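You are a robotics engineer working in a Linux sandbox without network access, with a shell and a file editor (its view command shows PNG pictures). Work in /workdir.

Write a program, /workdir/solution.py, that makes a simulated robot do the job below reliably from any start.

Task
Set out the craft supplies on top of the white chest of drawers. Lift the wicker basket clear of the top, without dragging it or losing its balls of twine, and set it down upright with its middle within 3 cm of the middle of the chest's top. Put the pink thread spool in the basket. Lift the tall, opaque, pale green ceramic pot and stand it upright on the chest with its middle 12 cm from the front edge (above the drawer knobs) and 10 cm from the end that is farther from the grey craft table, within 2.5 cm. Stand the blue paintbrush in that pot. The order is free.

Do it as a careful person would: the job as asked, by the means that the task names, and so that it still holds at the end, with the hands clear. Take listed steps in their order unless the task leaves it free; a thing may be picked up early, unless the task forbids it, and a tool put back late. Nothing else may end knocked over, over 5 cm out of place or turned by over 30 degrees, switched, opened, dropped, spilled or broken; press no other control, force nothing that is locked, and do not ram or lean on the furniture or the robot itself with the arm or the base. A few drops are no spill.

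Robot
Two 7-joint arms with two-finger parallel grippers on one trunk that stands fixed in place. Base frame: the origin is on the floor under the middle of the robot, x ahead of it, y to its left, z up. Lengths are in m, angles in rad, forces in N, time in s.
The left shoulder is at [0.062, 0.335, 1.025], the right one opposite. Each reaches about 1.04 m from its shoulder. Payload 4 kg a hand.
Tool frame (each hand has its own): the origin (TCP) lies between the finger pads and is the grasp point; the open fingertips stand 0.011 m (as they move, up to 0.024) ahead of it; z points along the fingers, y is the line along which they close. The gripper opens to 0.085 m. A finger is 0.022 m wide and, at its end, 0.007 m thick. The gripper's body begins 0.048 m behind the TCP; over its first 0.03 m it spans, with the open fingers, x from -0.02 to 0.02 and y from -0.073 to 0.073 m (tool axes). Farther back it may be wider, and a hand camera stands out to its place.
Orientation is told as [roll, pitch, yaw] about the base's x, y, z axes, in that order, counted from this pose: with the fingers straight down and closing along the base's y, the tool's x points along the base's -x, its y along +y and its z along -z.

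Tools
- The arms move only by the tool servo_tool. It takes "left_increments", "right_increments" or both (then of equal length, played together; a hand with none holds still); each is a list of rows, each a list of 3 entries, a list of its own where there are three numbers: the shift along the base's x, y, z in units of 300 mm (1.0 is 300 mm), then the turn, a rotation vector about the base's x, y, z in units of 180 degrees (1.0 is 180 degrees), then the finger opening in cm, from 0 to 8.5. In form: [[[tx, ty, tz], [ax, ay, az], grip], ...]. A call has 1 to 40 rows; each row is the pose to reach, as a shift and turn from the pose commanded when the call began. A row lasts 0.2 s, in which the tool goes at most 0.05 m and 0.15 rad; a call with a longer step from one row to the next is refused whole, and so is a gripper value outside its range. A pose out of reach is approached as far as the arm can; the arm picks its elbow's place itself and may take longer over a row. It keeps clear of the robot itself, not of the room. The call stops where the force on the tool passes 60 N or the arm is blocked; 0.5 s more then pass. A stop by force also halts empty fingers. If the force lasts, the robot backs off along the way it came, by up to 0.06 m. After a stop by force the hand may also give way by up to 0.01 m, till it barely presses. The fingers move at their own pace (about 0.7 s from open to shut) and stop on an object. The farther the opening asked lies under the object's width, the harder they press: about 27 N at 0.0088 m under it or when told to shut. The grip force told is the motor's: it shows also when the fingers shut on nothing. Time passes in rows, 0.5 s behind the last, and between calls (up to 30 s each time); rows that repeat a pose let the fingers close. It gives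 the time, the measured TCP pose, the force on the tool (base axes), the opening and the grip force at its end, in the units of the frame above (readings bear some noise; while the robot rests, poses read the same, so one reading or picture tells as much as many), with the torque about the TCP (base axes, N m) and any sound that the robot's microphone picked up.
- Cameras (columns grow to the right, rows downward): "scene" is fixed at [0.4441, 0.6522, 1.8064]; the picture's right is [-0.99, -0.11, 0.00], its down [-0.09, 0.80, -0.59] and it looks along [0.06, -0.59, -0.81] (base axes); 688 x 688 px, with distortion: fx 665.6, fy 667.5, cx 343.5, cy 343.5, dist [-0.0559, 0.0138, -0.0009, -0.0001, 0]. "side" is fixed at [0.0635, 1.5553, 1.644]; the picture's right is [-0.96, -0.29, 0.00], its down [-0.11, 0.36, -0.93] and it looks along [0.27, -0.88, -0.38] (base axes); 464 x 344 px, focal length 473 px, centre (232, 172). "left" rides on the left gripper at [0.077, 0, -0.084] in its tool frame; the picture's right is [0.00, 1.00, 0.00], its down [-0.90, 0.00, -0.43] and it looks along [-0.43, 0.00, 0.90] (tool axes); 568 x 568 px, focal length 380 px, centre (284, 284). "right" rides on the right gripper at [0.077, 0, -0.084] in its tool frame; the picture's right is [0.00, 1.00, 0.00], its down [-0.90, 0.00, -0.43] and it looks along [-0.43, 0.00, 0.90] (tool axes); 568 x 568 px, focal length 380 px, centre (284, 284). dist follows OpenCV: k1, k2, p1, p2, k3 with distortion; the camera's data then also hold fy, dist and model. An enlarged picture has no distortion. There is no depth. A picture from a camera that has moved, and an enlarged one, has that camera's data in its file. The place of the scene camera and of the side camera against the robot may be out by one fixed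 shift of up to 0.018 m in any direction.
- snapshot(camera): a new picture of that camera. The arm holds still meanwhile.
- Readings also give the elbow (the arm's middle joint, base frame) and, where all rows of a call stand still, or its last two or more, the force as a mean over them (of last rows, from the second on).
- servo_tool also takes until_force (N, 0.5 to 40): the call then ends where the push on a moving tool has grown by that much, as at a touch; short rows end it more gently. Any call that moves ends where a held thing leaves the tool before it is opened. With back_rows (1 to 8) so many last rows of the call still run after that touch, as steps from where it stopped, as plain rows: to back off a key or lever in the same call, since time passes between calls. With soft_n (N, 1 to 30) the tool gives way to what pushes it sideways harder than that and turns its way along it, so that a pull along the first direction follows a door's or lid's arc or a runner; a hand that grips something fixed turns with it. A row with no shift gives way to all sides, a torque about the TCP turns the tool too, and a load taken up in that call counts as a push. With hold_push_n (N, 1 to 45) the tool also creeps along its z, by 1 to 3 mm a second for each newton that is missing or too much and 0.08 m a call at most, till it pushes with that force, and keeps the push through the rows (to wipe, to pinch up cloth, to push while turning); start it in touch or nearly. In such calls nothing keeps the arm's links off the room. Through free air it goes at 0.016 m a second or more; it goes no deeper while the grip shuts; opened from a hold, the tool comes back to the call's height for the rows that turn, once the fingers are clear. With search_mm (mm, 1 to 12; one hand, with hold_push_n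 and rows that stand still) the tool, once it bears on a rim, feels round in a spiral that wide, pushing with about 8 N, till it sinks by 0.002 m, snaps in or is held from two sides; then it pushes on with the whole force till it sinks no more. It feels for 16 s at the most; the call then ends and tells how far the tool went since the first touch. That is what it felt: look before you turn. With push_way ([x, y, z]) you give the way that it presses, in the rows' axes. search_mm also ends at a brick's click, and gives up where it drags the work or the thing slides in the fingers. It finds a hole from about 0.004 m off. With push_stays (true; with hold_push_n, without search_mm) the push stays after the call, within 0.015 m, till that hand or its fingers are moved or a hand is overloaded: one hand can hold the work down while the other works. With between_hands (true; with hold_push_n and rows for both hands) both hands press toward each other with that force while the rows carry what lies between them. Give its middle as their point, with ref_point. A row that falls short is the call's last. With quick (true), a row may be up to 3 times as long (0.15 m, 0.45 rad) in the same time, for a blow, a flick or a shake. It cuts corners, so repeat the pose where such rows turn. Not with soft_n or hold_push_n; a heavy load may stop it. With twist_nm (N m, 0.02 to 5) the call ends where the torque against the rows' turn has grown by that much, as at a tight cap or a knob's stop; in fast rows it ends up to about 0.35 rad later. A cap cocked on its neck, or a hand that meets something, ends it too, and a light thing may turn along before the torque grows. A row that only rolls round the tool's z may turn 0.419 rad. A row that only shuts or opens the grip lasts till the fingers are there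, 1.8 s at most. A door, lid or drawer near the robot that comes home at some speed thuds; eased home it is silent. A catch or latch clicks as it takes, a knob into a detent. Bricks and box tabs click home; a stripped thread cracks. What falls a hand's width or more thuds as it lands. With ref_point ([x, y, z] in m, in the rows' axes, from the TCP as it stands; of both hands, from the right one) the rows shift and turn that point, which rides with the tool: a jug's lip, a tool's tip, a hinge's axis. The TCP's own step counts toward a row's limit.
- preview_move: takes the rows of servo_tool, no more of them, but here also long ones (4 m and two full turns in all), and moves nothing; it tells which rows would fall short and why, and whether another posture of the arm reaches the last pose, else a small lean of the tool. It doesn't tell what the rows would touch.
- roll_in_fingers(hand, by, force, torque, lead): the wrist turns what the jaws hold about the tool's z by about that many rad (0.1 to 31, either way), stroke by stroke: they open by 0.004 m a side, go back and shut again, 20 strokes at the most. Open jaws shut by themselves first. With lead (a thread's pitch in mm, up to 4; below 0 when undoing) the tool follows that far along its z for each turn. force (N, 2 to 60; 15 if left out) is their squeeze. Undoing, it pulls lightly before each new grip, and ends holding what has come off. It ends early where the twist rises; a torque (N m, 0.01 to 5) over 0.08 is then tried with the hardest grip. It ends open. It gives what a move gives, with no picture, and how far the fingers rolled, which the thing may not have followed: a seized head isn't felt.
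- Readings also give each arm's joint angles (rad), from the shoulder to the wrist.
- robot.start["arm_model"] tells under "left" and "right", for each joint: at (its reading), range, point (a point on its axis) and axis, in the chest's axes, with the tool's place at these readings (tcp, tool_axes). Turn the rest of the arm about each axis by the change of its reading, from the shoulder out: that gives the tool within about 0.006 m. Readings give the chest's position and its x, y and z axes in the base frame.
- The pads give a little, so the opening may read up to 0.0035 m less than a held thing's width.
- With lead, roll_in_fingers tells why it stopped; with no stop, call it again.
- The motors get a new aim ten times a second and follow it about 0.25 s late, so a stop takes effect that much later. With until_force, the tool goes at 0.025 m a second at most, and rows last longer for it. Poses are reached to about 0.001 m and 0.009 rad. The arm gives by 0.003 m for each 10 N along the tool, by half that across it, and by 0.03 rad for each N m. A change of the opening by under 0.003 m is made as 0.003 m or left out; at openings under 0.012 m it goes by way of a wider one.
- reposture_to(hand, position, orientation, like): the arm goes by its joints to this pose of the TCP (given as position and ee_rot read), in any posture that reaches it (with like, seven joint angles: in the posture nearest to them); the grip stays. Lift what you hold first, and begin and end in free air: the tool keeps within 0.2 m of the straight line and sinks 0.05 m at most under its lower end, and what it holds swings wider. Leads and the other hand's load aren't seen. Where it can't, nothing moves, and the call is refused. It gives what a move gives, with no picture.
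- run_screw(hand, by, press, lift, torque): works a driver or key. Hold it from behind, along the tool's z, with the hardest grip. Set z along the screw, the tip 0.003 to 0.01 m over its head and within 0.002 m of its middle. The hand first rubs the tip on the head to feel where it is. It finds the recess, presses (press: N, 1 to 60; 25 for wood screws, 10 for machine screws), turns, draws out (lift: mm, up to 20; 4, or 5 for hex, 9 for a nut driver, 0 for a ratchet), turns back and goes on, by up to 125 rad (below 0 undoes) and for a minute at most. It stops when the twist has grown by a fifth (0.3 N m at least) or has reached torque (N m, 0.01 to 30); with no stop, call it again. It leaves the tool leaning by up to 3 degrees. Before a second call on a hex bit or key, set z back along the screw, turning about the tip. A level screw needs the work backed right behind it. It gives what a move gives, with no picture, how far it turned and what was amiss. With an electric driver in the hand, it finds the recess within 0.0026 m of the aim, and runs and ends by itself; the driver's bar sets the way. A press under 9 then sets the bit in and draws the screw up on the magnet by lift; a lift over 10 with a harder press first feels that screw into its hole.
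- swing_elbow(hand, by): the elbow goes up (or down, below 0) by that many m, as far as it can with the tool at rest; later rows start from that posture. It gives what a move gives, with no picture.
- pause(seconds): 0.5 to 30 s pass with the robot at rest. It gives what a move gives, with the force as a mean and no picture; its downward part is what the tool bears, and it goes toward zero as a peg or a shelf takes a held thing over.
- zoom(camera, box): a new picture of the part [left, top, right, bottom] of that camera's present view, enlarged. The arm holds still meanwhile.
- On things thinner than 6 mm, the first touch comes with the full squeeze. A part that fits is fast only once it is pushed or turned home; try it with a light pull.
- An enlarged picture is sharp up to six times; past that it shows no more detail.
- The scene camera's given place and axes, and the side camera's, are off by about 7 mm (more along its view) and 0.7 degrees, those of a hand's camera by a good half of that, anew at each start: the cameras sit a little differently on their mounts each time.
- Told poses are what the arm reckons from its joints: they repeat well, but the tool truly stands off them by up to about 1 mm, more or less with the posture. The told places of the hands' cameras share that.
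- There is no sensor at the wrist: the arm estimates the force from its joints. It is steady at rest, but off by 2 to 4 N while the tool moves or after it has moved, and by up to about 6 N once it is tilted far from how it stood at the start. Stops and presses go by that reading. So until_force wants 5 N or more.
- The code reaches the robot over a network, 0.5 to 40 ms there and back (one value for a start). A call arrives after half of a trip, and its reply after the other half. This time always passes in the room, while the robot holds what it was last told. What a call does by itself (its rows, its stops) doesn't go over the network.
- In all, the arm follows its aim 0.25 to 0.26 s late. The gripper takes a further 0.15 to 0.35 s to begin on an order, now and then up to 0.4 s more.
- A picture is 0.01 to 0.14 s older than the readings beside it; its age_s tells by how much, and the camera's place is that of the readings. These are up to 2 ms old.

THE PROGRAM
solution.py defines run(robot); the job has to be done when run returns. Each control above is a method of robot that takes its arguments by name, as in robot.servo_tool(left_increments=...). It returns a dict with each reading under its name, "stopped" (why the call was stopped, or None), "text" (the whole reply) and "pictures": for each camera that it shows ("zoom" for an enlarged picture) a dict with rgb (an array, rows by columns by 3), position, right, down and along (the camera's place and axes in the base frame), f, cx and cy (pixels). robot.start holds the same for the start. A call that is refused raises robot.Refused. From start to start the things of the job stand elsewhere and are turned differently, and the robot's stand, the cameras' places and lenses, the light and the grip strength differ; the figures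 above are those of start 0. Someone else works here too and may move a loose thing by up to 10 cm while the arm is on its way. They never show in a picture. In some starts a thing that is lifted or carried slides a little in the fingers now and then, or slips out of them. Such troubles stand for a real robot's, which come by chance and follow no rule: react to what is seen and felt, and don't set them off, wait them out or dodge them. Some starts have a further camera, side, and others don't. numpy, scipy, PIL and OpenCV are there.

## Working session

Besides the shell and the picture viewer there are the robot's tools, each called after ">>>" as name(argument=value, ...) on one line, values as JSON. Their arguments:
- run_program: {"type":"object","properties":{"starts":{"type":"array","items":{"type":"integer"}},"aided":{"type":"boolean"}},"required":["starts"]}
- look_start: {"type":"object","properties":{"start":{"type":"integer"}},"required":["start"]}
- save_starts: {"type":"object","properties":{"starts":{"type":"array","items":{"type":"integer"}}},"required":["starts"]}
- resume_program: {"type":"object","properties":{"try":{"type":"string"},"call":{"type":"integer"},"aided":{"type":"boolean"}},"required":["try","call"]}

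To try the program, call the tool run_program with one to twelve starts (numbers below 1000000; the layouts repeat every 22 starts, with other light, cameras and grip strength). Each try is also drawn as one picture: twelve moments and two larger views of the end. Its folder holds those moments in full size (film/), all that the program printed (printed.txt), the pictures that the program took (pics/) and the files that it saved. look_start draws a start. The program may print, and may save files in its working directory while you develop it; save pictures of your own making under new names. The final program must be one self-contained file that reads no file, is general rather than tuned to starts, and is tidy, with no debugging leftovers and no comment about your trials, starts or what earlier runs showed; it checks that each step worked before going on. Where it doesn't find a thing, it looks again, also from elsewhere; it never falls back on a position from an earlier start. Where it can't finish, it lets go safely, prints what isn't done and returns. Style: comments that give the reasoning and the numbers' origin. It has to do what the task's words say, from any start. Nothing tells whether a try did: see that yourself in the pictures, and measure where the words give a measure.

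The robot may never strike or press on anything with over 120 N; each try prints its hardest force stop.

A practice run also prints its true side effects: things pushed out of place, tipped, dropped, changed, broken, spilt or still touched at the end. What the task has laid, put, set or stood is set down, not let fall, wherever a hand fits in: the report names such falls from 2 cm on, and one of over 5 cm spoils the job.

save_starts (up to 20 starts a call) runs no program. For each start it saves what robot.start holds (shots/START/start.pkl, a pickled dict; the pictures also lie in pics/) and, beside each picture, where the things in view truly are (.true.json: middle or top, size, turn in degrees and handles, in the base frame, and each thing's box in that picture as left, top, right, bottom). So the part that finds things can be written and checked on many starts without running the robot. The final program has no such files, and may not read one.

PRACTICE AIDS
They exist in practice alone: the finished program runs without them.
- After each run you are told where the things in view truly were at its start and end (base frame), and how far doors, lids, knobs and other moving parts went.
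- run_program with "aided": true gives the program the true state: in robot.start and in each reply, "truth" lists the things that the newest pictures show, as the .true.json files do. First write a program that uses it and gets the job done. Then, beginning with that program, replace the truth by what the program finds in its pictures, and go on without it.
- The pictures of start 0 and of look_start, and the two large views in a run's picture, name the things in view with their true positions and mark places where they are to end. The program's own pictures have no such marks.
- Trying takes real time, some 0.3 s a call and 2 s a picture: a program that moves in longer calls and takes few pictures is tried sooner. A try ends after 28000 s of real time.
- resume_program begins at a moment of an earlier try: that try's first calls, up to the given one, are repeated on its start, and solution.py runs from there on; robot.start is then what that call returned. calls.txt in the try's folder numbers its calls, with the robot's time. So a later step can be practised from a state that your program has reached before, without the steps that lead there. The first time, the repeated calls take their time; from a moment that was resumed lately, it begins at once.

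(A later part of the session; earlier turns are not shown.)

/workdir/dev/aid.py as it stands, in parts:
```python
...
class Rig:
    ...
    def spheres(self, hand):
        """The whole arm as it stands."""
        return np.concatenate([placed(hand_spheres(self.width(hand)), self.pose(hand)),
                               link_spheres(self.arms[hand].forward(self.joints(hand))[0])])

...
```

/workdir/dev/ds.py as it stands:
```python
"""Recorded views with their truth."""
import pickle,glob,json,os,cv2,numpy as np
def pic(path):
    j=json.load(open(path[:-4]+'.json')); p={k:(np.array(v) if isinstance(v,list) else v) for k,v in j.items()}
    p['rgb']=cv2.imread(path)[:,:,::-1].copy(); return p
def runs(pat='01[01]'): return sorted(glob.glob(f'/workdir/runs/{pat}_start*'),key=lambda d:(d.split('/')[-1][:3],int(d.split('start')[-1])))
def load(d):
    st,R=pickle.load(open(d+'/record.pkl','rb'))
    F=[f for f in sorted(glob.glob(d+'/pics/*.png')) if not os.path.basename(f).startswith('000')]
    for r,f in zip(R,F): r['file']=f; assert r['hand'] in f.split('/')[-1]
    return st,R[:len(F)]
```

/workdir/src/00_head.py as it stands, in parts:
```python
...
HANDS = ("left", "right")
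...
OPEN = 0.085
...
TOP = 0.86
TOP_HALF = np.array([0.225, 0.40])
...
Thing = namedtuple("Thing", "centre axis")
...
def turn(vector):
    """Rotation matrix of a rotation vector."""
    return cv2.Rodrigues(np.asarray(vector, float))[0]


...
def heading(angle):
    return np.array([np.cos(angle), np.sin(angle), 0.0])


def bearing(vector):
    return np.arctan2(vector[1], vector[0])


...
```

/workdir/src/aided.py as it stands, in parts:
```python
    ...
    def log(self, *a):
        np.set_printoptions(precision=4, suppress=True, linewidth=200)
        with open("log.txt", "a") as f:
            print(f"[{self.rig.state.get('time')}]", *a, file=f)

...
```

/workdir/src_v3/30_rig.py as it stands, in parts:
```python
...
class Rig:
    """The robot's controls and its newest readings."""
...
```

View /workdir/dev/a.jpg

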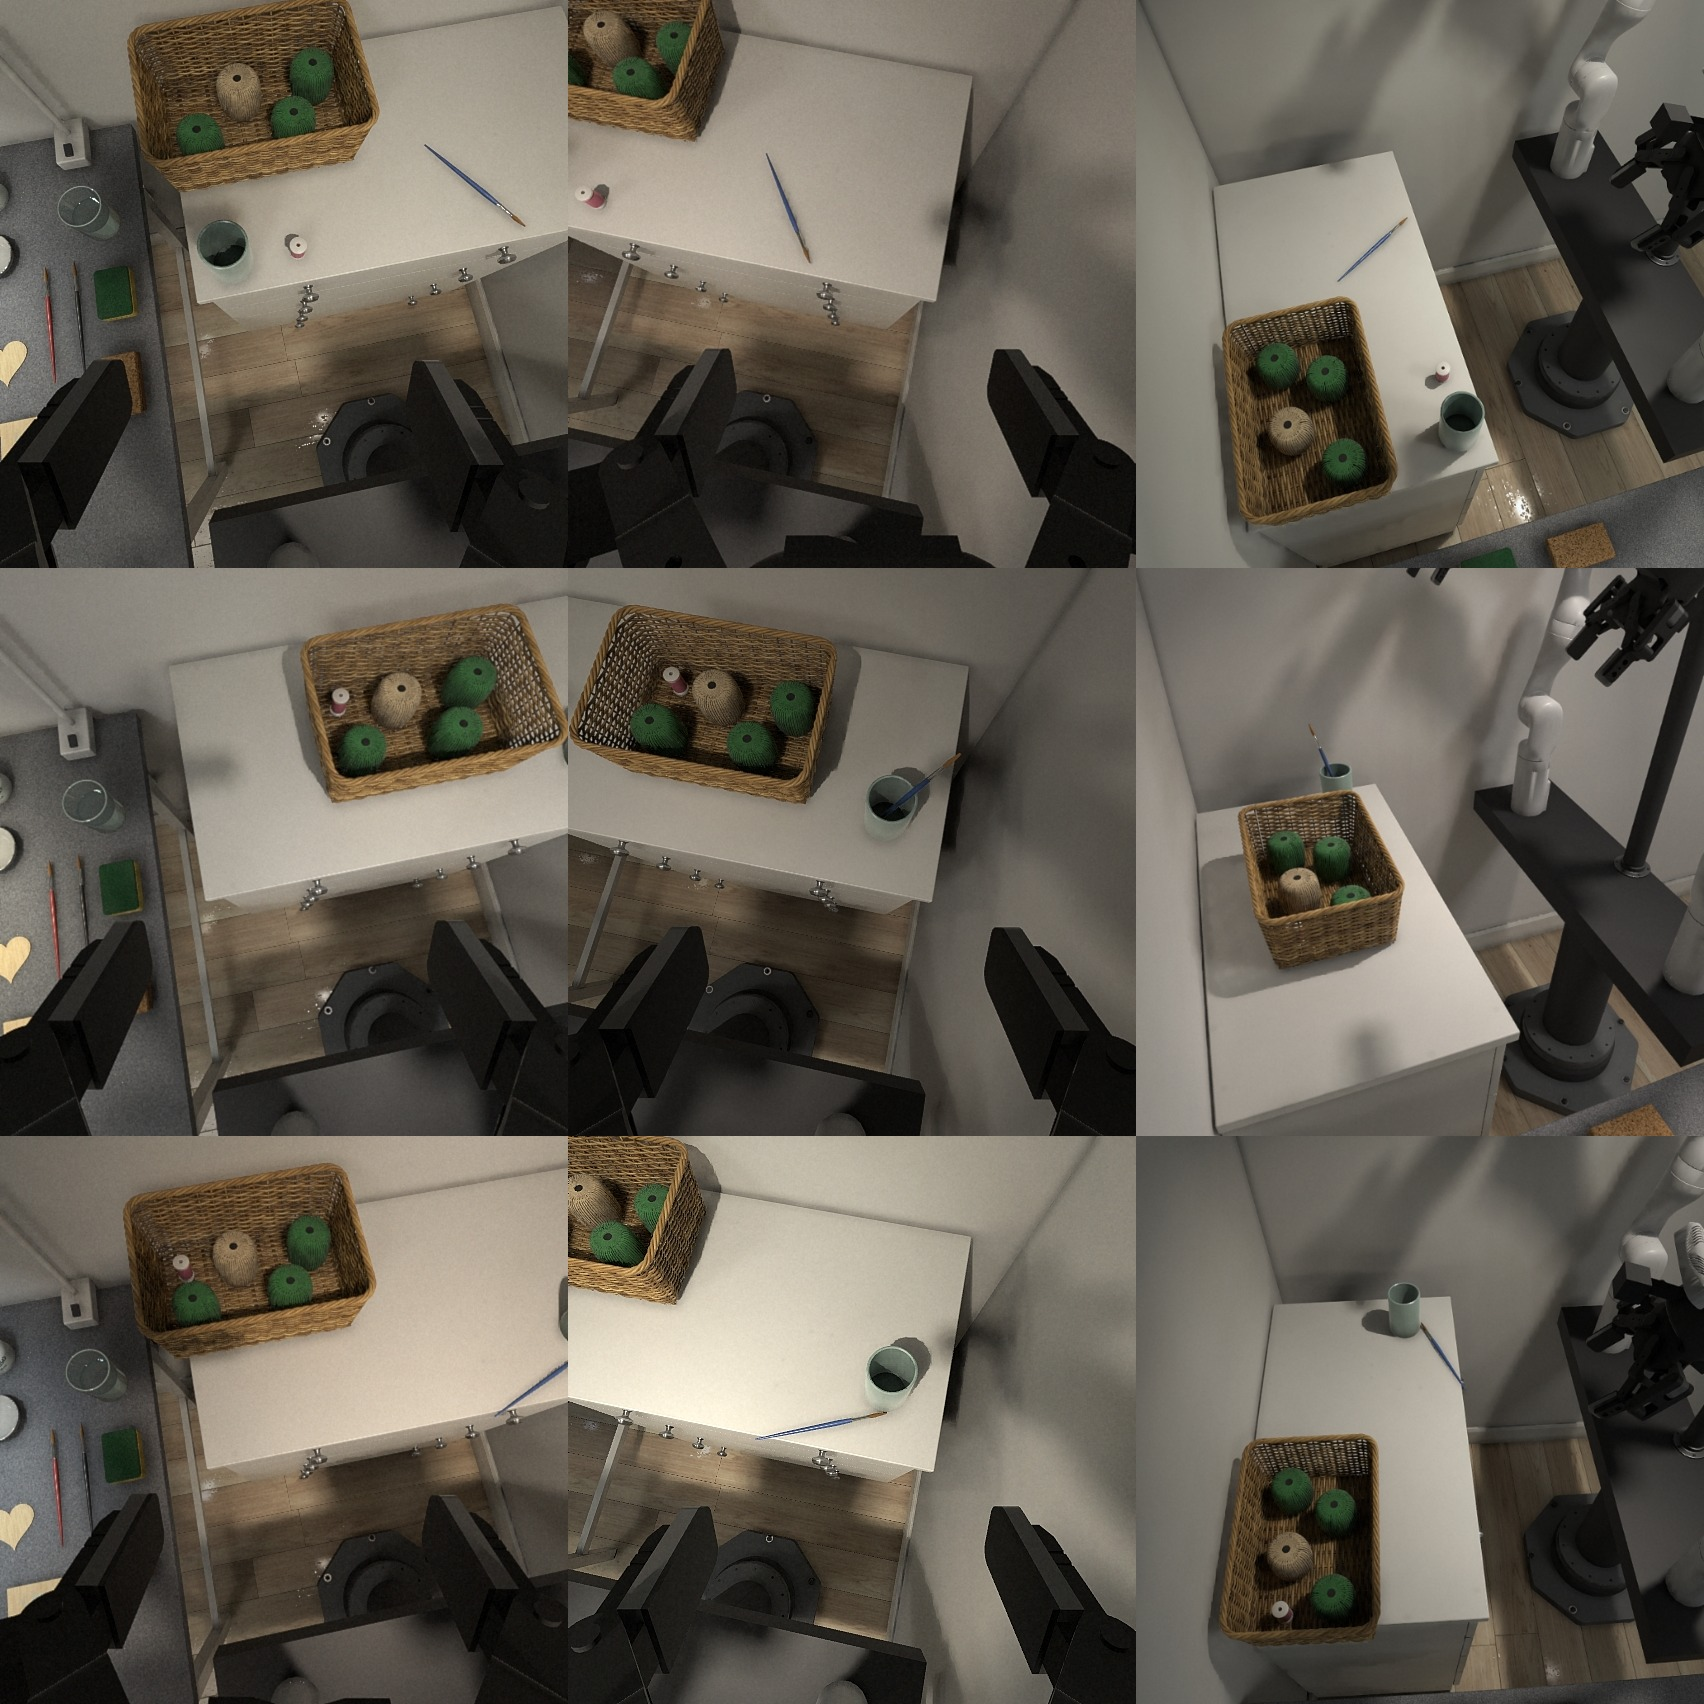

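```bash
cd /workdir; cat dev/cal2.py | head -30; cat > dev/t5.py <<'EOF'
import sys; sys.path.insert(0,'/workdir/dev')
from ds import *
def white(rgb):
    L=np.log(rgb+12.); m=rgb.mean(2); ok=(rgb.max(2)<250); ok&=m>np.percentile(m[ok],60)
    return np.median(L[ok]-L[ok].mean(1,keepdims=True),0)
def chans(rgb,w):
    L=np.log(cv2.GaussianBlur(rgb.astype(np.float32),(0,0),.7)+12)-w; r,g,b=L.transpose(2,0,1)
    return r+b-2*g,b-r,g-r,L.mean(2)
rows=[]
for d,tag,hand,k in eval(sys.argv[1]):
    st,R=load('runs/'+d)
    w=white(pic([r for r in R if r['hand']==hand][0]['file'])['rgb'].astype(np.float32))
    r=[r for r in R if r['tag']==tag and r['hand']==hand][k]; rgb=pic(r['file'])['rgb']
    p,b,g,l=chans(rgb,w)
    f=lambda x,s:cv2.cvtColor(np.clip(128+x*s,0,255).astype(np.uint8),cv2.COLOR_GRAY2BGR)
    rows.append(np.hstack([cv2.resize(x,(450,450)) for x in (rgb[:,:,::-1],f(p,200),f(b,130),f(g,400))]))
cv2.imwrite('dev/a.jpg',np.vstack(rows),[1,90])
EOF
python dev/t5.py "[('014_start33','survey','right',2),('014_start26','survey','left',1),('014_start30','confirm pot','left',1),('014_start28','confirm spool','left',1)]"
```

```text
import sys,time; sys.path.insert(0,'/workdir/dev')
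import sol
from sol import *; from tr import *; from g import rot
np.set_printoptions(precision=2,suppress=True,linewidth=200)
names='far face tip plate_n_y back root near_r near_p'.split()
d0=np.array([-0.0103,0.0425,0.011,0.0445,0.0497,-0.0265,0.011,0.011])
def outl(d):
    far,face,tip,plate,back,root,nr,npl=d
    one = np.concatenate([
        stroke([far, face, -0.0225], [far, face, 0.006], 24),
        stroke([-0.007, face, tip], [0.007, face, tip], 16),
        stroke([nr, plate-0.001, tip], [nr, plate+0.0005, tip], 4),
        stroke([npl, plate, 0.009], [npl, plate, -0.0245], 24),
        stroke([npl, back, -0.0245], [npl, back, -0.003], 16),
        stroke([npl, plate+0.001, root], [npl, back-0.001, root], 6)])
    one[40:44,1]*=1
    return np.concatenate([one, one * [[1, -1, 1], [-1, 1, -1]]])
V=[]
for n in range(40):
    s=start(n)
    for h in HANDS: V.append((View(s['pictures'][h]),(np.array(s[h+'_position']),rot(s[h+'_ee_rot']))))
d=d0.copy(); sol.pad_outline=lambda:outl(d)
F=np.array([calibrate_on_pads(v,p)[0] for v,p in V])
def world(d,pose):
    o=outl(d)@pose[1].T; o[:,0]+=pose[0]; return o
for it in range(4):
    obs=[]
    for (v,p),f in zip(V,F):
        v.mount(f); px,nr=outline_pixels(v,world(d,p)); st=np.arange(-3.5,3.51,.1)
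        pr=sample(brightness(v),px[:,None]+st[:,None]*nr[:,None]); r=pr[:,20:]-pr[:,:-20]; k=r.argmax(1)
```

View /workdir/dev/a.jpg

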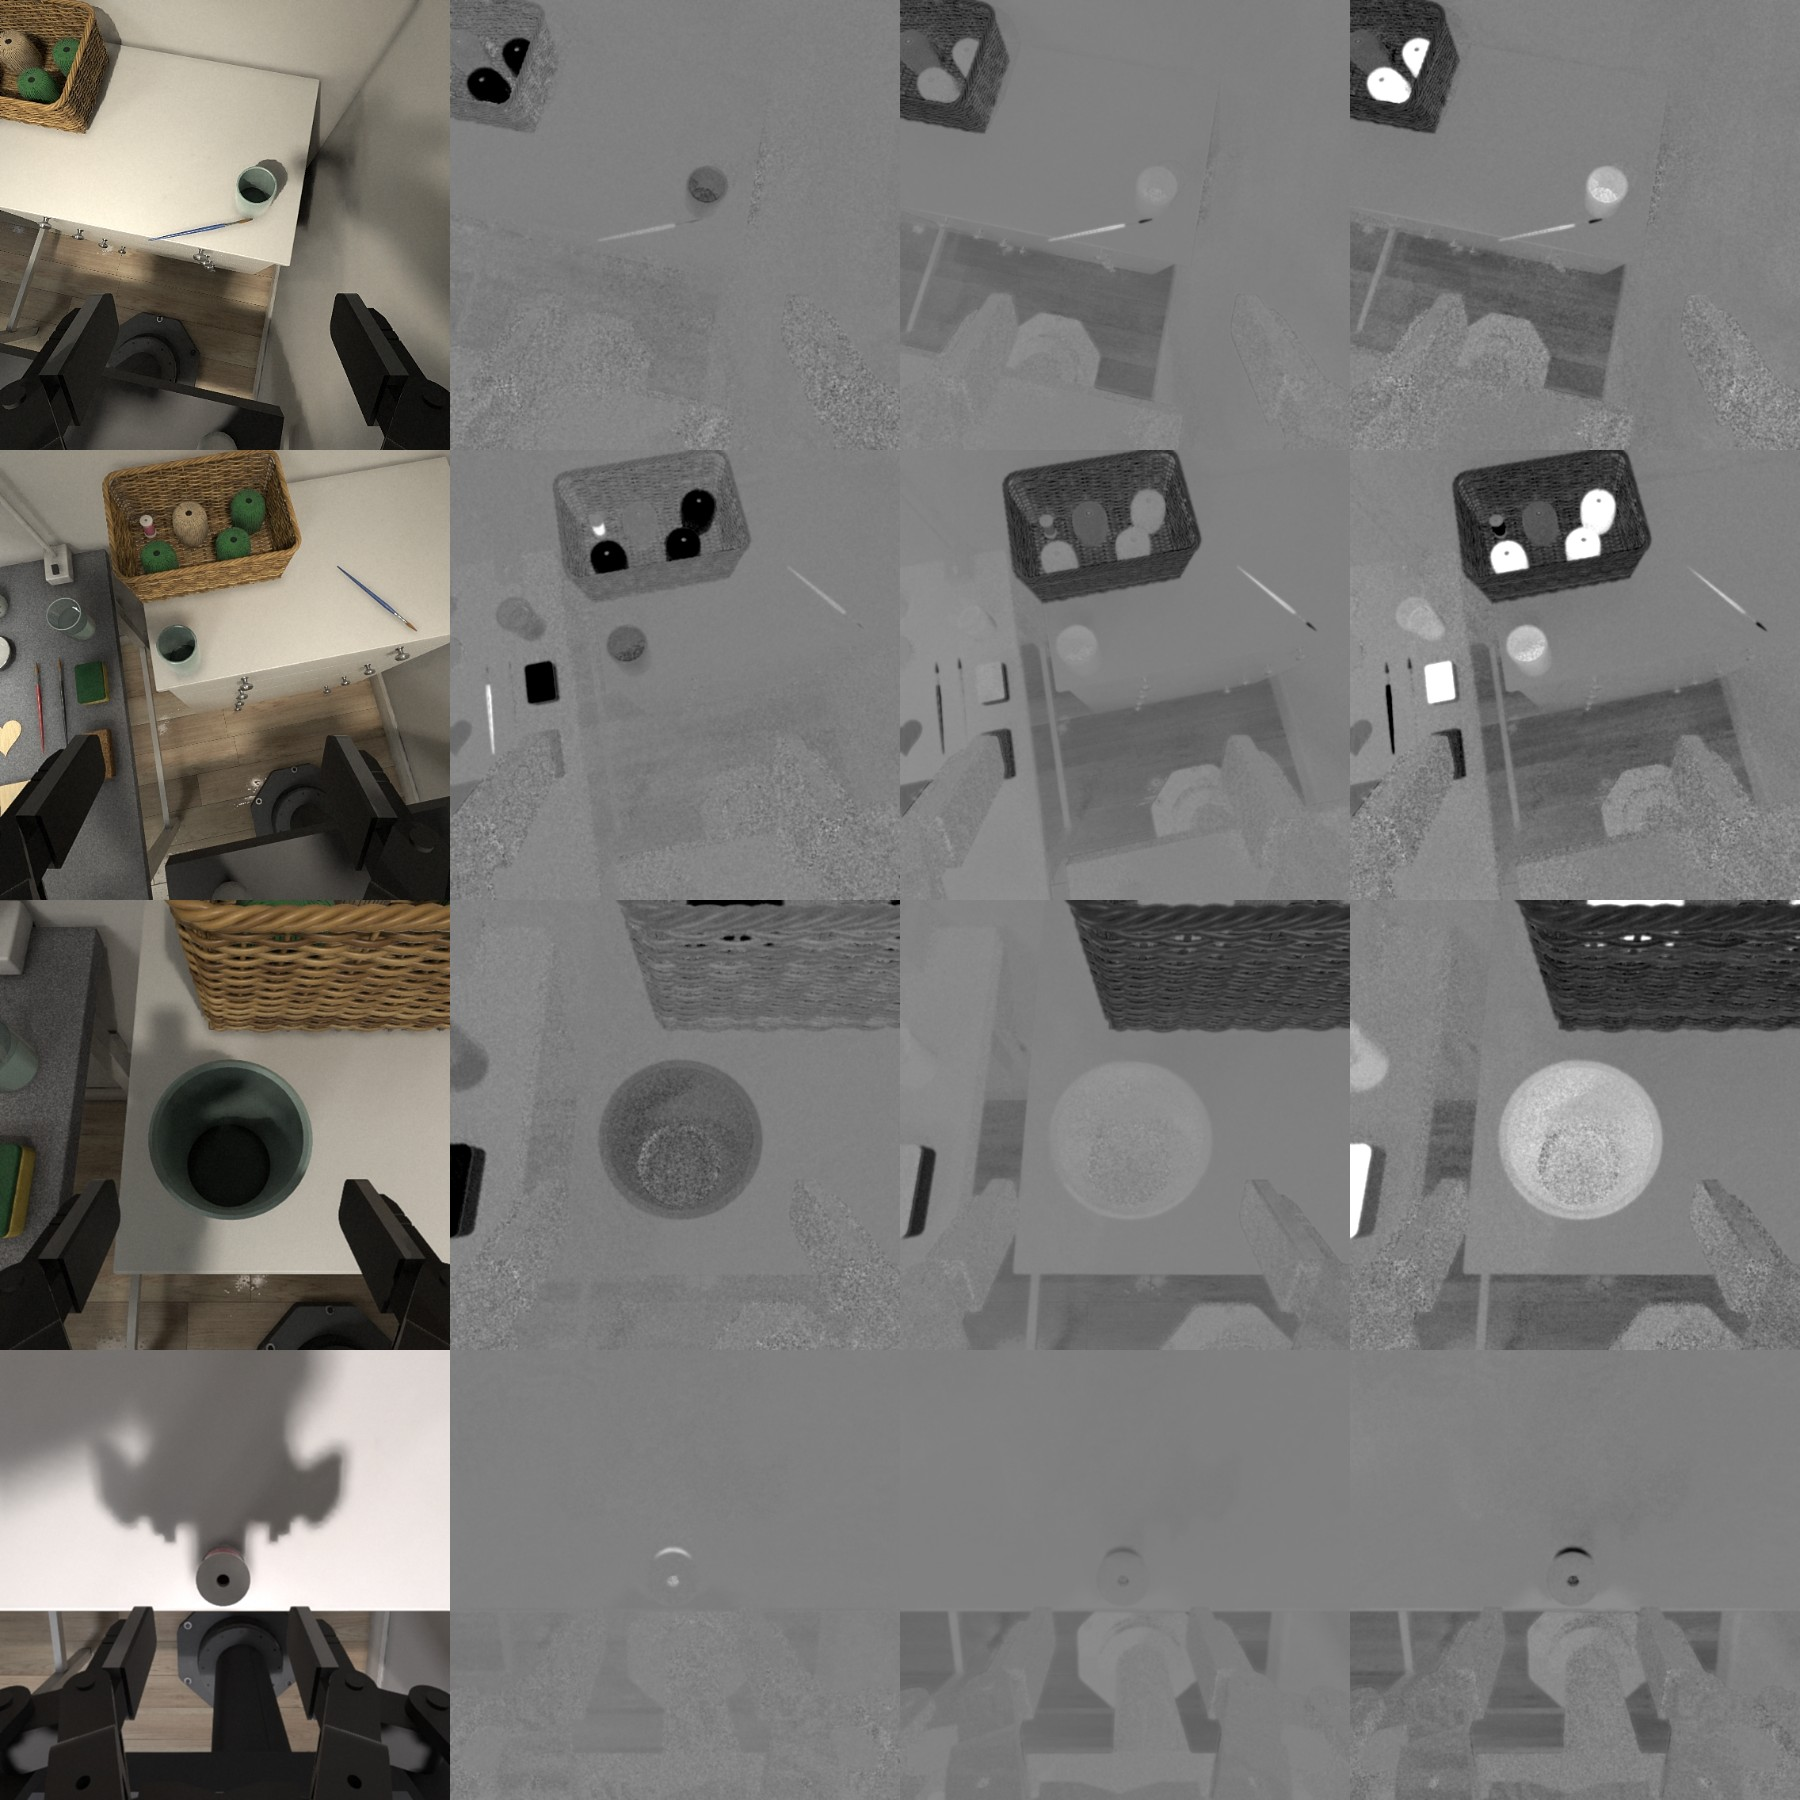

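```bash
cd /workdir; cat dev/fake1.out | awk '{ if ($0 !~ /undone=\[\]/ || $0 ~ /FAKE/) print }' | cut -c1-260; wc -l dev/fake1.out; cat > src/10_view.py <<'EOF'


# ---------------------------------------------------------------- pictures

# Colours as (log red - log green, log blue - log green) against white, measured on the things.
# These ratios stay the same in shadow and in light.
COLOURS = {"pink": (0.60, 0.24), "blue": (-0.33, 0.45), "orange": (0.38, -0.55),
           "pale green": (-0.17, -0.05), "wicker": (0.22, -0.40)}


class Camera:
    """What is learnt of a camera: its colour cast, and its shift and turn off its told place."""

    def __init__(self):
        self.white = None
        self.fix = np.zeros(6)


class View:
    """One picture. A trace is a run of projected points (column, row, depth) along an edge."""

    def __init__(self, picture, camera):
        self.picture, self.camera = picture, camera
        self.told = np.stack([picture[key] for key in ("right", "down", "along")], axis=1)
        self.f = np.array([picture["f"], picture.get("fy", picture["f"])])
        self.centre = np.array([picture["cx"], picture["cy"]]) - 0.5
        self.dist = picture.get("dist", (0.0, 0.0))
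        # The 14 added keep the grain of dark parts from counting as colour.
        logs = np.log(cv2.GaussianBlur(picture["rgb"].astype(np.float32), (0, 0), 0.7) + 14)
        self.light, self.chroma = logs.mean(axis=2), logs[..., ::2] - logs[..., 1:2]
        self.channels = {}
        self.hide(np.zeros((0, 4)))

    @property
    def position(self):
        return np.array(self.picture["position"]) + self.told @ self.camera.fix[:3]

    def learn_white(self):
        """From afar, the brighter half of a picture is mostly the white top and the walls."""
        unclipped = self.picture["rgb"].max(axis=2) < 250
        self.camera.white = np.median(self.chroma[unclipped & (self.light > np.median(self.light[unclipped]))], axis=0)

    def channel(self, name):
        """An image that rises by about 1 across the edge of what is light, dark, twine or of a colour."""
        if name in ("light", "dark"):
            return self.light / {"light": 0.25, "dark": -0.5}[name]
        if name not in self.channels:
            red, blue = COLOURS["wicker" if name == "twine" else name]
            along, across = np.moveaxis((self.chroma - self.camera.white) @ [[red, -blue], [blue, red]], 2, 0)
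            along, across = along / (red ** 2 + blue ** 2), np.abs(across) / (red ** 2 + blue ** 2)
            # Even the beige twine is only about half as strongly tinted as the wicker around it.
            likeness = (1.1 - along) / 0.4 if name == "twine" else along - across
            self.channels[name] = np.clip(likeness, 0, 1).astype(np.float32)
        return self.channels[name]

    def project(self, points, fix=None):
        fix = self.camera.fix if fix is None else fix
        local = ((points - self.picture["position"]) @ self.told - fix[:3]) @ turn(fix[3:])
        depth = np.maximum(local[..., 2:], 1e-3)
        flat = local[..., :2] / depth
        radius = np.minimum(flat[..., :1] ** 2 + flat[..., 1:] ** 2, 1.0)
        return np.concatenate([self.centre + self.f * flat * (1 + radius * (self.dist[0] + radius * self.dist[1])), depth], axis=-1)

    def hide(self, spheres):
        """Sets how far each pixel sees past these spheres."""
        self.sight = np.full(self.light.shape, 9.0, np.float32)
        discs = np.c_[self.project(spheres[:, :3]), spheres[:, 3]]
        for column, row, depth, radius in discs[np.argsort(-discs[:, 2])]:
            if depth > radius + 0.02:
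                cv2.circle(self.sight, (round(column), round(row)), round(radius * self.f[0] / depth), depth, -1)

    def steps(self, trace, size):
        """For each step of a trace: its middle, its normal to the left, `size` in pixels, and if it is in sight."""
        middles = (trace[..., 1:, :] + trace[..., :-1, :]) / 2
        run = np.diff(trace[..., :2], axis=-2)
        normals = run[..., ::-1] * [1, -1] / (np.linalg.norm(run, axis=-1, keepdims=True) + 1e-9)
        in_sight = sample(self.sight, middles[..., :2], cv2.INTER_NEAREST) > middles[..., 2]
        return middles[..., :2], normals, size * self.f[0] / middles[..., 2:], in_sight

    def support(self, name, trace, slack):
        """How many steps have the channel rising to their left within `slack` m, and how many are in sight."""
        middles, normals, width, in_sight = self.steps(trace, slack)
        offsets, channel = np.maximum(width, 1.5) * normals, self.channel(name)
        rise = np.clip(sample(channel, middles + offsets) - sample(channel, middles - offsets), -1, 1)
        return np.stack([(rise * in_sight).sum(axis=-1), in_sight.sum(axis=-1)])

    def edge_points(self, name, trace, reach):
        """The steepest rise within `reach` m (2 pixels at least) of each step: which have one, where, and the normals."""
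        middles, normals, width, in_sight = self.steps(trace, reach)
        offsets = np.linspace(-1.5, 1.5, 19) * np.maximum(width, 2.0)
        profile = sample(self.channel(name), middles[:, None] + offsets[..., None] * normals[:, None])
        rise = profile[:, 4:] - profile[:, :-4]
        weights = np.maximum(rise - 0.7 * rise.max(axis=1, keepdims=True), 0) + 1e-9
        offset = (weights * offsets[:, 2:-2]).sum(axis=1) / weights.sum(axis=1)
        good = in_sight & (rise.max(axis=1) > 0.2) & (rise.argmax(axis=1) % (rise.shape[1] - 1) > 0)
        return good, (middles + offset[:, None] * normals)[good], normals[good]


def sample(image, pixels, method=cv2.INTER_LINEAR):
    """An image's values at an array of pixels of any shape; 0 outside the image."""
    flat = pixels.reshape(-1, 2).astype(np.float32)
    grid = np.concatenate([flat, np.zeros((1024 - len(flat) % 1024, 2), np.float32)]).reshape(-1, 1024, 2)
    return cv2.remap(image, grid, None, method).ravel()[:len(flat)].reshape(pixels.shape[:-1])


def grid(*ranges):
    return np.stack(np.meshgrid(*ranges, indexing="ij"), axis=-1).reshape(-1, len(ranges))


def span(half, step):
    return np.arange(-round(half / step), round(half / step) + 1) * step


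def fit(traces, guess, spread, reaches):
    """The values at which `traces(values)`, a list of (view, channel, trace), lie best on the edges.

    Each value is also drawn weakly to 0, by its spread, for where the edges do not settle it.
    """
    scaled = guess / np.maximum(spread, 1e-9)
    for reach in reaches:
        edges = [view.edge_points(name, trace, reach) for view, name, trace in traces(scaled * spread)]

        def misses(trial):
            return np.concatenate([(((trace[1:, :2] + trace[:-1, :2])[good] / 2 - points) * normals).sum(axis=1)
                                   for (_, _, trace), (good, points, normals) in zip(traces(trial * spread), edges)] + [trial])

        scaled = least_squares(misses, scaled, loss="soft_l1", max_nfev=8).x
    return scaled * spread


# ---------------------------------------------------------------- the cameras and the chest

# How far cameras are said to sit off their told places: 7 mm and 0.7 degrees, the hands' half that.
MOUNT_SPREAD = {"scene": np.array([0.012, 0.012, 0.015, 0.012, 0.012, 0.012]),
                **dict.fromkeys(HANDS, np.array([0.004, 0.004, 0.006, 0.005, 0.005, 0.005]))}


def pad_edges(pose):
    """Edges of the two open finger pads, with the lighter side on the left.

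    Sizes are measured on the gripper: the pad's dark rubber lies on a grey plate, behind which
    the black finger begins. The rubber's edges are rounded, so they show 1 mm inside the
    22 mm width and the 11 mm tip.
    """
    face, plate, back = OPEN / 2, 0.0442, 0.0495
    near, far, tip = 0.0112, -0.0101, 0.0097
    ends = np.array([[[far, face, -0.0225], [far, face, 0.006]], [[-0.007, face, tip], [0.007, face, tip]],
                     [[near, plate, 0.009], [near, plate, -0.0245]], [[near, back, -0.0245], [near, back, -0.003]]])
    ends = np.concatenate([ends, ends[:, ::-1] * [1, -1, 1]])
    return pose[0] + np.linspace(ends[:, 0], ends[:, 1], 11, axis=1) @ pose[1].T


def top_edges(places):
    """The edges of the chest's top for rows of (x, y, turn), with the top on their left."""
    corners = TOP_HALF * [[-1, -1], [1, -1], [1, 1], [-1, 1], [-1, -1]]
    loop = np.stack([np.interp(np.arange(0, 4.01, 0.04), range(5), side) for side in corners.T], axis=1)
    loop = places[..., None, :1] + 1j * places[..., None, 1:2] + (loop @ [[1], [1j]]) * np.exp(1j * places[..., None, 2:])
    return np.concatenate([loop.real, loop.imag, np.full(loop.shape, TOP)], axis=-1)


def shift_camera(view, edges, half, step, slack):
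    """Shifts a camera, on a grid in its own axes, to where it sees these edges best."""
    shifts = grid(*map(span, half, step))
    support = sum(view.support("light", view.project(edge - (shifts @ view.told.T)[:, None]), slack)[0] for edge in edges)
    view.camera.fix[:3] += shifts[support.argmax()]


def find_chest(views, pad_views, cameras):
    """The chest, or None. Its top and the hands' own pads also show how each camera truly sits.

    The chest is sought wherever the arms could work on it: 0.55 to 0.9 m ahead, up to 0.15 m aside.
    """
    for camera in cameras.values():
        camera.fix = np.zeros(6)
    for view, pose in pad_views:
        shift_camera(view, pad_edges(pose), [0.016] * 3, [0.0012] * 3, 0.0008)
        shift_camera(view, pad_edges(pose), [0.0012] * 3, [0.0003] * 3, 0.0)
    places = grid(0.725 + span(0.175, 0.01), span(0.15, 0.01), span(0.15, 0.025))
    in_hands = [view for view in views if view.camera is not cameras["scene"]]
    place = places[sum(view.support("light", view.project(top_edges(places)[:, ::2]), 0.009)[0] for view in in_hands).argmax()]
    scene = next(view for view in views if view not in in_hands)
    shift_camera(scene, [top_edges(place)], [0.06, 0.06, 0.04], [0.005, 0.005, 0.02], 0.008)

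    def traces(values):
        fixes = dict(zip(cameras.values(), values[3:].reshape(-1, 6)))
        edges = [(view, top_edges(place + values[:3])) for view in views]
        edges += [(view, edge) for view, pose in pad_views for edge in pad_edges(pose)]
        return [(view, "light", view.project(edge, fixes[view.camera])) for view, edge in edges]

    def pads_and_top(values):
        return traces(values)

    values = fit(traces, np.concatenate([np.zeros(3)] + [camera.fix for camera in cameras.values()]),
                 np.concatenate([np.full(3, 0.05)] + [MOUNT_SPREAD[name] for name in cameras]), (0.01, 0.005, 0.0, 0.0))
    for camera, fix in zip(cameras.values(), values[3:].reshape(-1, 6)):
        camera.fix = fix
    x, y, angle = place + values[:3]
    support, in_sight = sum(view.support("light", view.project(top_edges(place + values[:3])), 0.003) for view in views)
    return Thing(np.array([x, y, TOP]), heading(angle)), support / in_sight
EOF
python - <<'EOF'
s=open('/workdir/src/10_view.py').read()
# reach as a share of the depth: the same number of pixels for the near pads and the far top
s=s.replace('''    def pads_and_top(values):
        return traces(values)

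''','')
open('/workdir/src/10_view.py','w').write(s)
EOF
```

```text
68 dev/fake1.out
```

```bash
cd /workdir; python - <<'EOF'
def sub(f,a,b):
    s=open(f).read(); assert s.count(a)==1,(f,a,s.count(a)); open(f,'w').write(s.replace(a,b))
V='src/10_view.py'
sub(V,'''    def edge_points(self, name, trace, reach):
        """The steepest rise within `reach` m (2 pixels at least) of each step: which have one, where, and the normals."""''','''    def edge_points(self, name, trace, reach, pixels):
        """The steepest rise within `reach` m, or so many pixels, of each step: which have one, where, and the normals."""''')
sub(V,"np.maximum(width, 2.0)","np.maximum(width, pixels)")
sub(V,"view.edge_points(name, trace, reach) for","view.edge_points(name, trace, *reach) for")
sub(V,"(0.01, 0.005, 0.0, 0.0))","[(0, 7), (0, 5), (0, 3), (0, 2)])")
EOF
cat > dev/pc.py <<'EOF'
"""Calibration check on recorded runs."""
import sys,os,time; sys.path.insert(0,'/workdir/dev')
os.environ['OMP_NUM_THREADS']='1'; os.environ['OPENBLAS_NUM_THREADS']='1'
exec(''.join(open('/workdir/src/'+f).read() for f in ('00_head.py','10_view.py','20_plan.py','30_rig.py')))
from ds import *
cv2.setNumThreads(1)
np.set_printoptions(precision=1,suppress=True,linewidth=220)
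def setup(d):
    st,R=load(d)
    class Rb: start=st
    rig=Rig(Rb); cams={c:Camera() for c in (*HANDS,'scene')}
    pads=[(View(pic(f'{d}/pics/000_{h}.png'),cams[h]),rig.pose(h)) for h in HANDS]
    rig.state=R[0]['state']
    views=[View(pic(r['file']),cams[r['hand']]) for r in R[:3]]
    for v in views: v.learn_white(); v.hide(np.concatenate([rig.spheres(h) for h in HANDS]))
    chest,share=find_chest(views,pads,cams)
    return st,R,rig,cams,views,chest,share
def one(d):
    t=time.process_time(); st,R,rig,cams,views,chest,share=setup(d)
    T=[t for t in st['truth'] if t['name']=='chest of drawers top'][0]
    pickle.dump((chest.centre,chest.axis,{k:(c.white,c.fix) for k,c in cams.items()}),open(d+'/cal.pkl','wb'))
    im=[]
    for v in views:
        a=v.picture['rgb'][:,:,::-1].copy(); tr=v.project(top_edges(np.r_[chest.centre[:2],bearing(chest.axis)]))
        m,n,w,s=v.steps(tr,0)
        for p,k in zip(m,s): cv2.circle(a,tuple(np.round(p*16).astype(int)),16,(0,0,255) if k else (255,0,0),-1,16,4)
        im.append(cv2.resize(a,(600,600)))
    cv2.imwrite(d+'/cal.jpg',np.hstack(im))
    return f"{d[-11:]} {(chest.centre-T['top'])[:2]*1e3} {np.degrees(bearing(chest.axis)):.2f} share {share:.2f} "+' '.join(str(c.fix*1e3) for c in cams.values())+f' {time.process_time()-t:.1f}s'
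if __name__=='__main__':
    from multiprocessing import Pool
    with Pool(2) as P:
        for r in P.imap(one,runs(sys.argv[1])): print(r,flush=True)
EOF
python dev/pc.py "01[34]"; cat dev/fake1.out | awk '{ if ($0 !~ /undone=\[\]/ || $0 ~ /FAKE/) print }' | cut -c1-260; wc -l dev/fake1.out
```

```text
013_start22 [ 0.6 -1.8] -0.02 share 0.82 [ 2.4  0.3 -3.9 -1.  -0.9 -4.5] [ 1.6  0.7 -2.7  2.3 -2.4 -2.1] [-4.5  9.3 12.4 11.9  6.2 13.6] 2.0s
013_start23 [ 0.1 -1.6] 0.00 share 0.75 [  2.1  -1.9 -10.2   2.4   2.3  -1.9] [ 0.4 -3.4  6.9  1.8  1.7 -7.6] [-1.  22.2 -1.3  9.8  1.8 11.9] 1.9s
013_start24 [-35.5   5.6] 0.75 share 0.55 [  6.5  -1.1   4.2 -10.5 -14.    6.6] [  3.    0.3   3.3  -3.3  -5.6 -12.4] [ 46.4   3.2   6.7  -1.    4.4 -10.2] 2.0s
014_start25 [-0.1 -0.9] 0.04 share 0.73 [-0.6 -4.4 -3.5 -0.3  1.3  1.5] [-3.2 -0.2  1.5 10.  -3.3 -9.3] [-17.1 -18.6   7.2   3.2   3.   -5.9] 1.9s
014_start26 [ 0.5 -0.8] 0.03 share 0.70 [ 5.1 -2.6  4.2 -2.4 -3.  -3.4] [-4.9 -0.2 -7.3 -1.2  7.2 -4.3] [-13.8   8.4   1.3 -15.1   2.5  -3.1] 1.8s
014_start27 [1.1 1.3] 0.27 share 0.64 [-0.1  1.6  3.3  3.  -2.5 -1.7] [ 0.2  1.7 -2.  -0.6  2.2  3.7] [  0.5   6.8 -21.5  -8.3 -10.8   0.2] 2.0s
014_start28 [-1.  -0.3] -0.16 share 0.78 [0.7 3.8 2.  1.4 7.6 3.5] [ 4.1 -0.6  0.9 -3.2  1.9  0.3] [-1.  11.5 -4.1 -3.7 12.1 -8.5] 2.2s
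014_start29 [ 0.9 -0. ] -0.07 share 0.80 [-0.1  0.6  2.3  6.3  1.6 -1.7] [-4.6  0.  -5.   2.1  3.3  1.4] [ 1.1 -5.6  9.4 -0.3 11.1 -2. ] 1.9s
014_start30 [ 1.1 -1.6] -0.04 share 0.81 [-0.8  0.3  4.6  3.5 -3.5  4.4] [ 1.5 -0.5  4.   8.5  2.1 -2.5] [-3.2 -1.6  2.7  0.  15.5 -3.1] 1.9s
014_start31 [-0.7 -3.7] 0.01 share 0.72 [0.5 0.6 4.5 3.7 6.9 7.7] [-2.1  0.5 -1.9  0.7 -0.9  2.7] [-11.2   0.   -6.8 -11.3   8.2   2.3] 2.0s
014_start32 [ 0.  -0.9] 0.13 share 0.68 [-3.1 -2.7  1.4  0.6 -2.   3. ] [-2.4  2.3  4.9  4.7  1.7 -4.4] [  5.3  37.2 -10.5  13.5  -5.3   4.2] 1.9s
014_start33 [-0.5 -1.9] 0.04 share 0.66 [-2.8 -3.2 -3.1  1.6 -1.5 -6.4] [ 0.  -4.5  0.2  3.3  1.9  0.3] [ -2.4   7.3   9.4   5.5 -14.6  -2.2] 1.7s
014_start34 [ 1.3 -1.4] 0.07 share 0.77 [-4.2 -1.7 -0.1  1.1 -0.6 -7.2] [ 1.  -1.5  4.3  8.2 -5.   4.3] [ 9.9  6.8 -0.4  6.5  4.1  0.8] 1.8s
014_start35 [ 1.3 -0. ] -0.08 share 0.77 [ 2.   1.   2.   5.3  1.8 -2.5] [ 2.4  0.7 -4.4  4.3 -3.6 -1. ] [-8.9  4.2 -3.5  9.2  8.2 15.1] 1.8s
014_start36 [1.  0.1] -0.24 share 0.72 [-1.3 -2.8  5.9  9.3  1.1 -0.4] [-3.4 -2.  -4.1  1.7 -0.8 -4.2] [-5.7 13.6 -9.   4.5  1.8 -7.9] 1.7s
3 -3 ('brush', [0.025, -0.338], -52, 0.087) undone=['brush', 'basket'] t=117 cpu=6 sw=46 spl>ba 012 012 pol>go 02 02 brr>po 02 02 <SETBACK no free way for the right hand None > <SETBACK no free way for the right hand None > <SETBACK no free way for the right h
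Setback: no free way for the right hand.
FAKE refused right
Setback: no free way for the right hand.
FAKE refused right
Setback: no free way for the right hand.
FAKE refused right
S
5 -3 ('brush', [0.064, 0.059], -173, 0.01) undone=['brush', 'basket'] t=79 cpu=4 sw=30 spl>ba 010 010 <NOWAY no way to move the brush> pol>go 02 02 <NOWAY no way to move the brush> <NOWAY no way to move the brush> <NOWAY this in the basket's way> 
10 -3 ('brush', [0.1, -0.13], -10, 0.019) undone=['brush', 'basket'] t=121 cpu=6 sw=52 spl>ba 012 012 pol>go 02 02 brr>po 012 012 <SETBACK no free way for the right hand None > <SETBACK no free way for the right hand None > <SETBACK no free way for the right h
Setback: no free way for the right hand.
FAKE refused right
Setback: no free way for the right hand.
FAKE refused right
Setback: no free way for the right hand.
FAKE refused right
S
11 -3 ('brush', [0.05, -0.037], 1, 0.068) undone=['brush', 'basket'] t=117 cpu=6 sw=44 spl>ba 012 012 pol>go 02 02 brr>po 012 012 <SETBACK no free way for the right hand None > <SETBACK no free way for the right hand None > <SETBACK no free way for the right h
Setback: no free way for the right hand.
FAKE refused right
Setback: no free way for the right hand.
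FAKE refused right
Setback: no free way for the right hand.
FAKE refused right
S
17 -3 ('brush', [-0.004, -0.022], -38, 0.001) undone=['brush', 'basket'] t=82 cpu=2 sw=33 spl>ba 010 010 <NOWAY no way to move the brush> pol>go 02 02 <NOWAY no way to move the brush> <NOWAY no way to move the brush> <NOWAY this in the basket's way> 
18 -3 ('brush', [0.082, -0.28], 1, 0.035) undone=['brush', 'basket'] t=116 cpu=7 sw=53 spl>ba 010 010 pol>go 02 02 brr>po 02 02 <SETBACK no free way for the right hand None > <SETBACK no free way for the right hand None > <SETBACK no free way for the right han
Setback: no free way for the right hand.
FAKE refused right
Setback: no free way for the right hand.
FAKE refused right
Setback: no free way for the right hand.
FAKE refused right
S
116 dev/fake1.out
```

View /workdir/runs/013_start24/cal.jpg

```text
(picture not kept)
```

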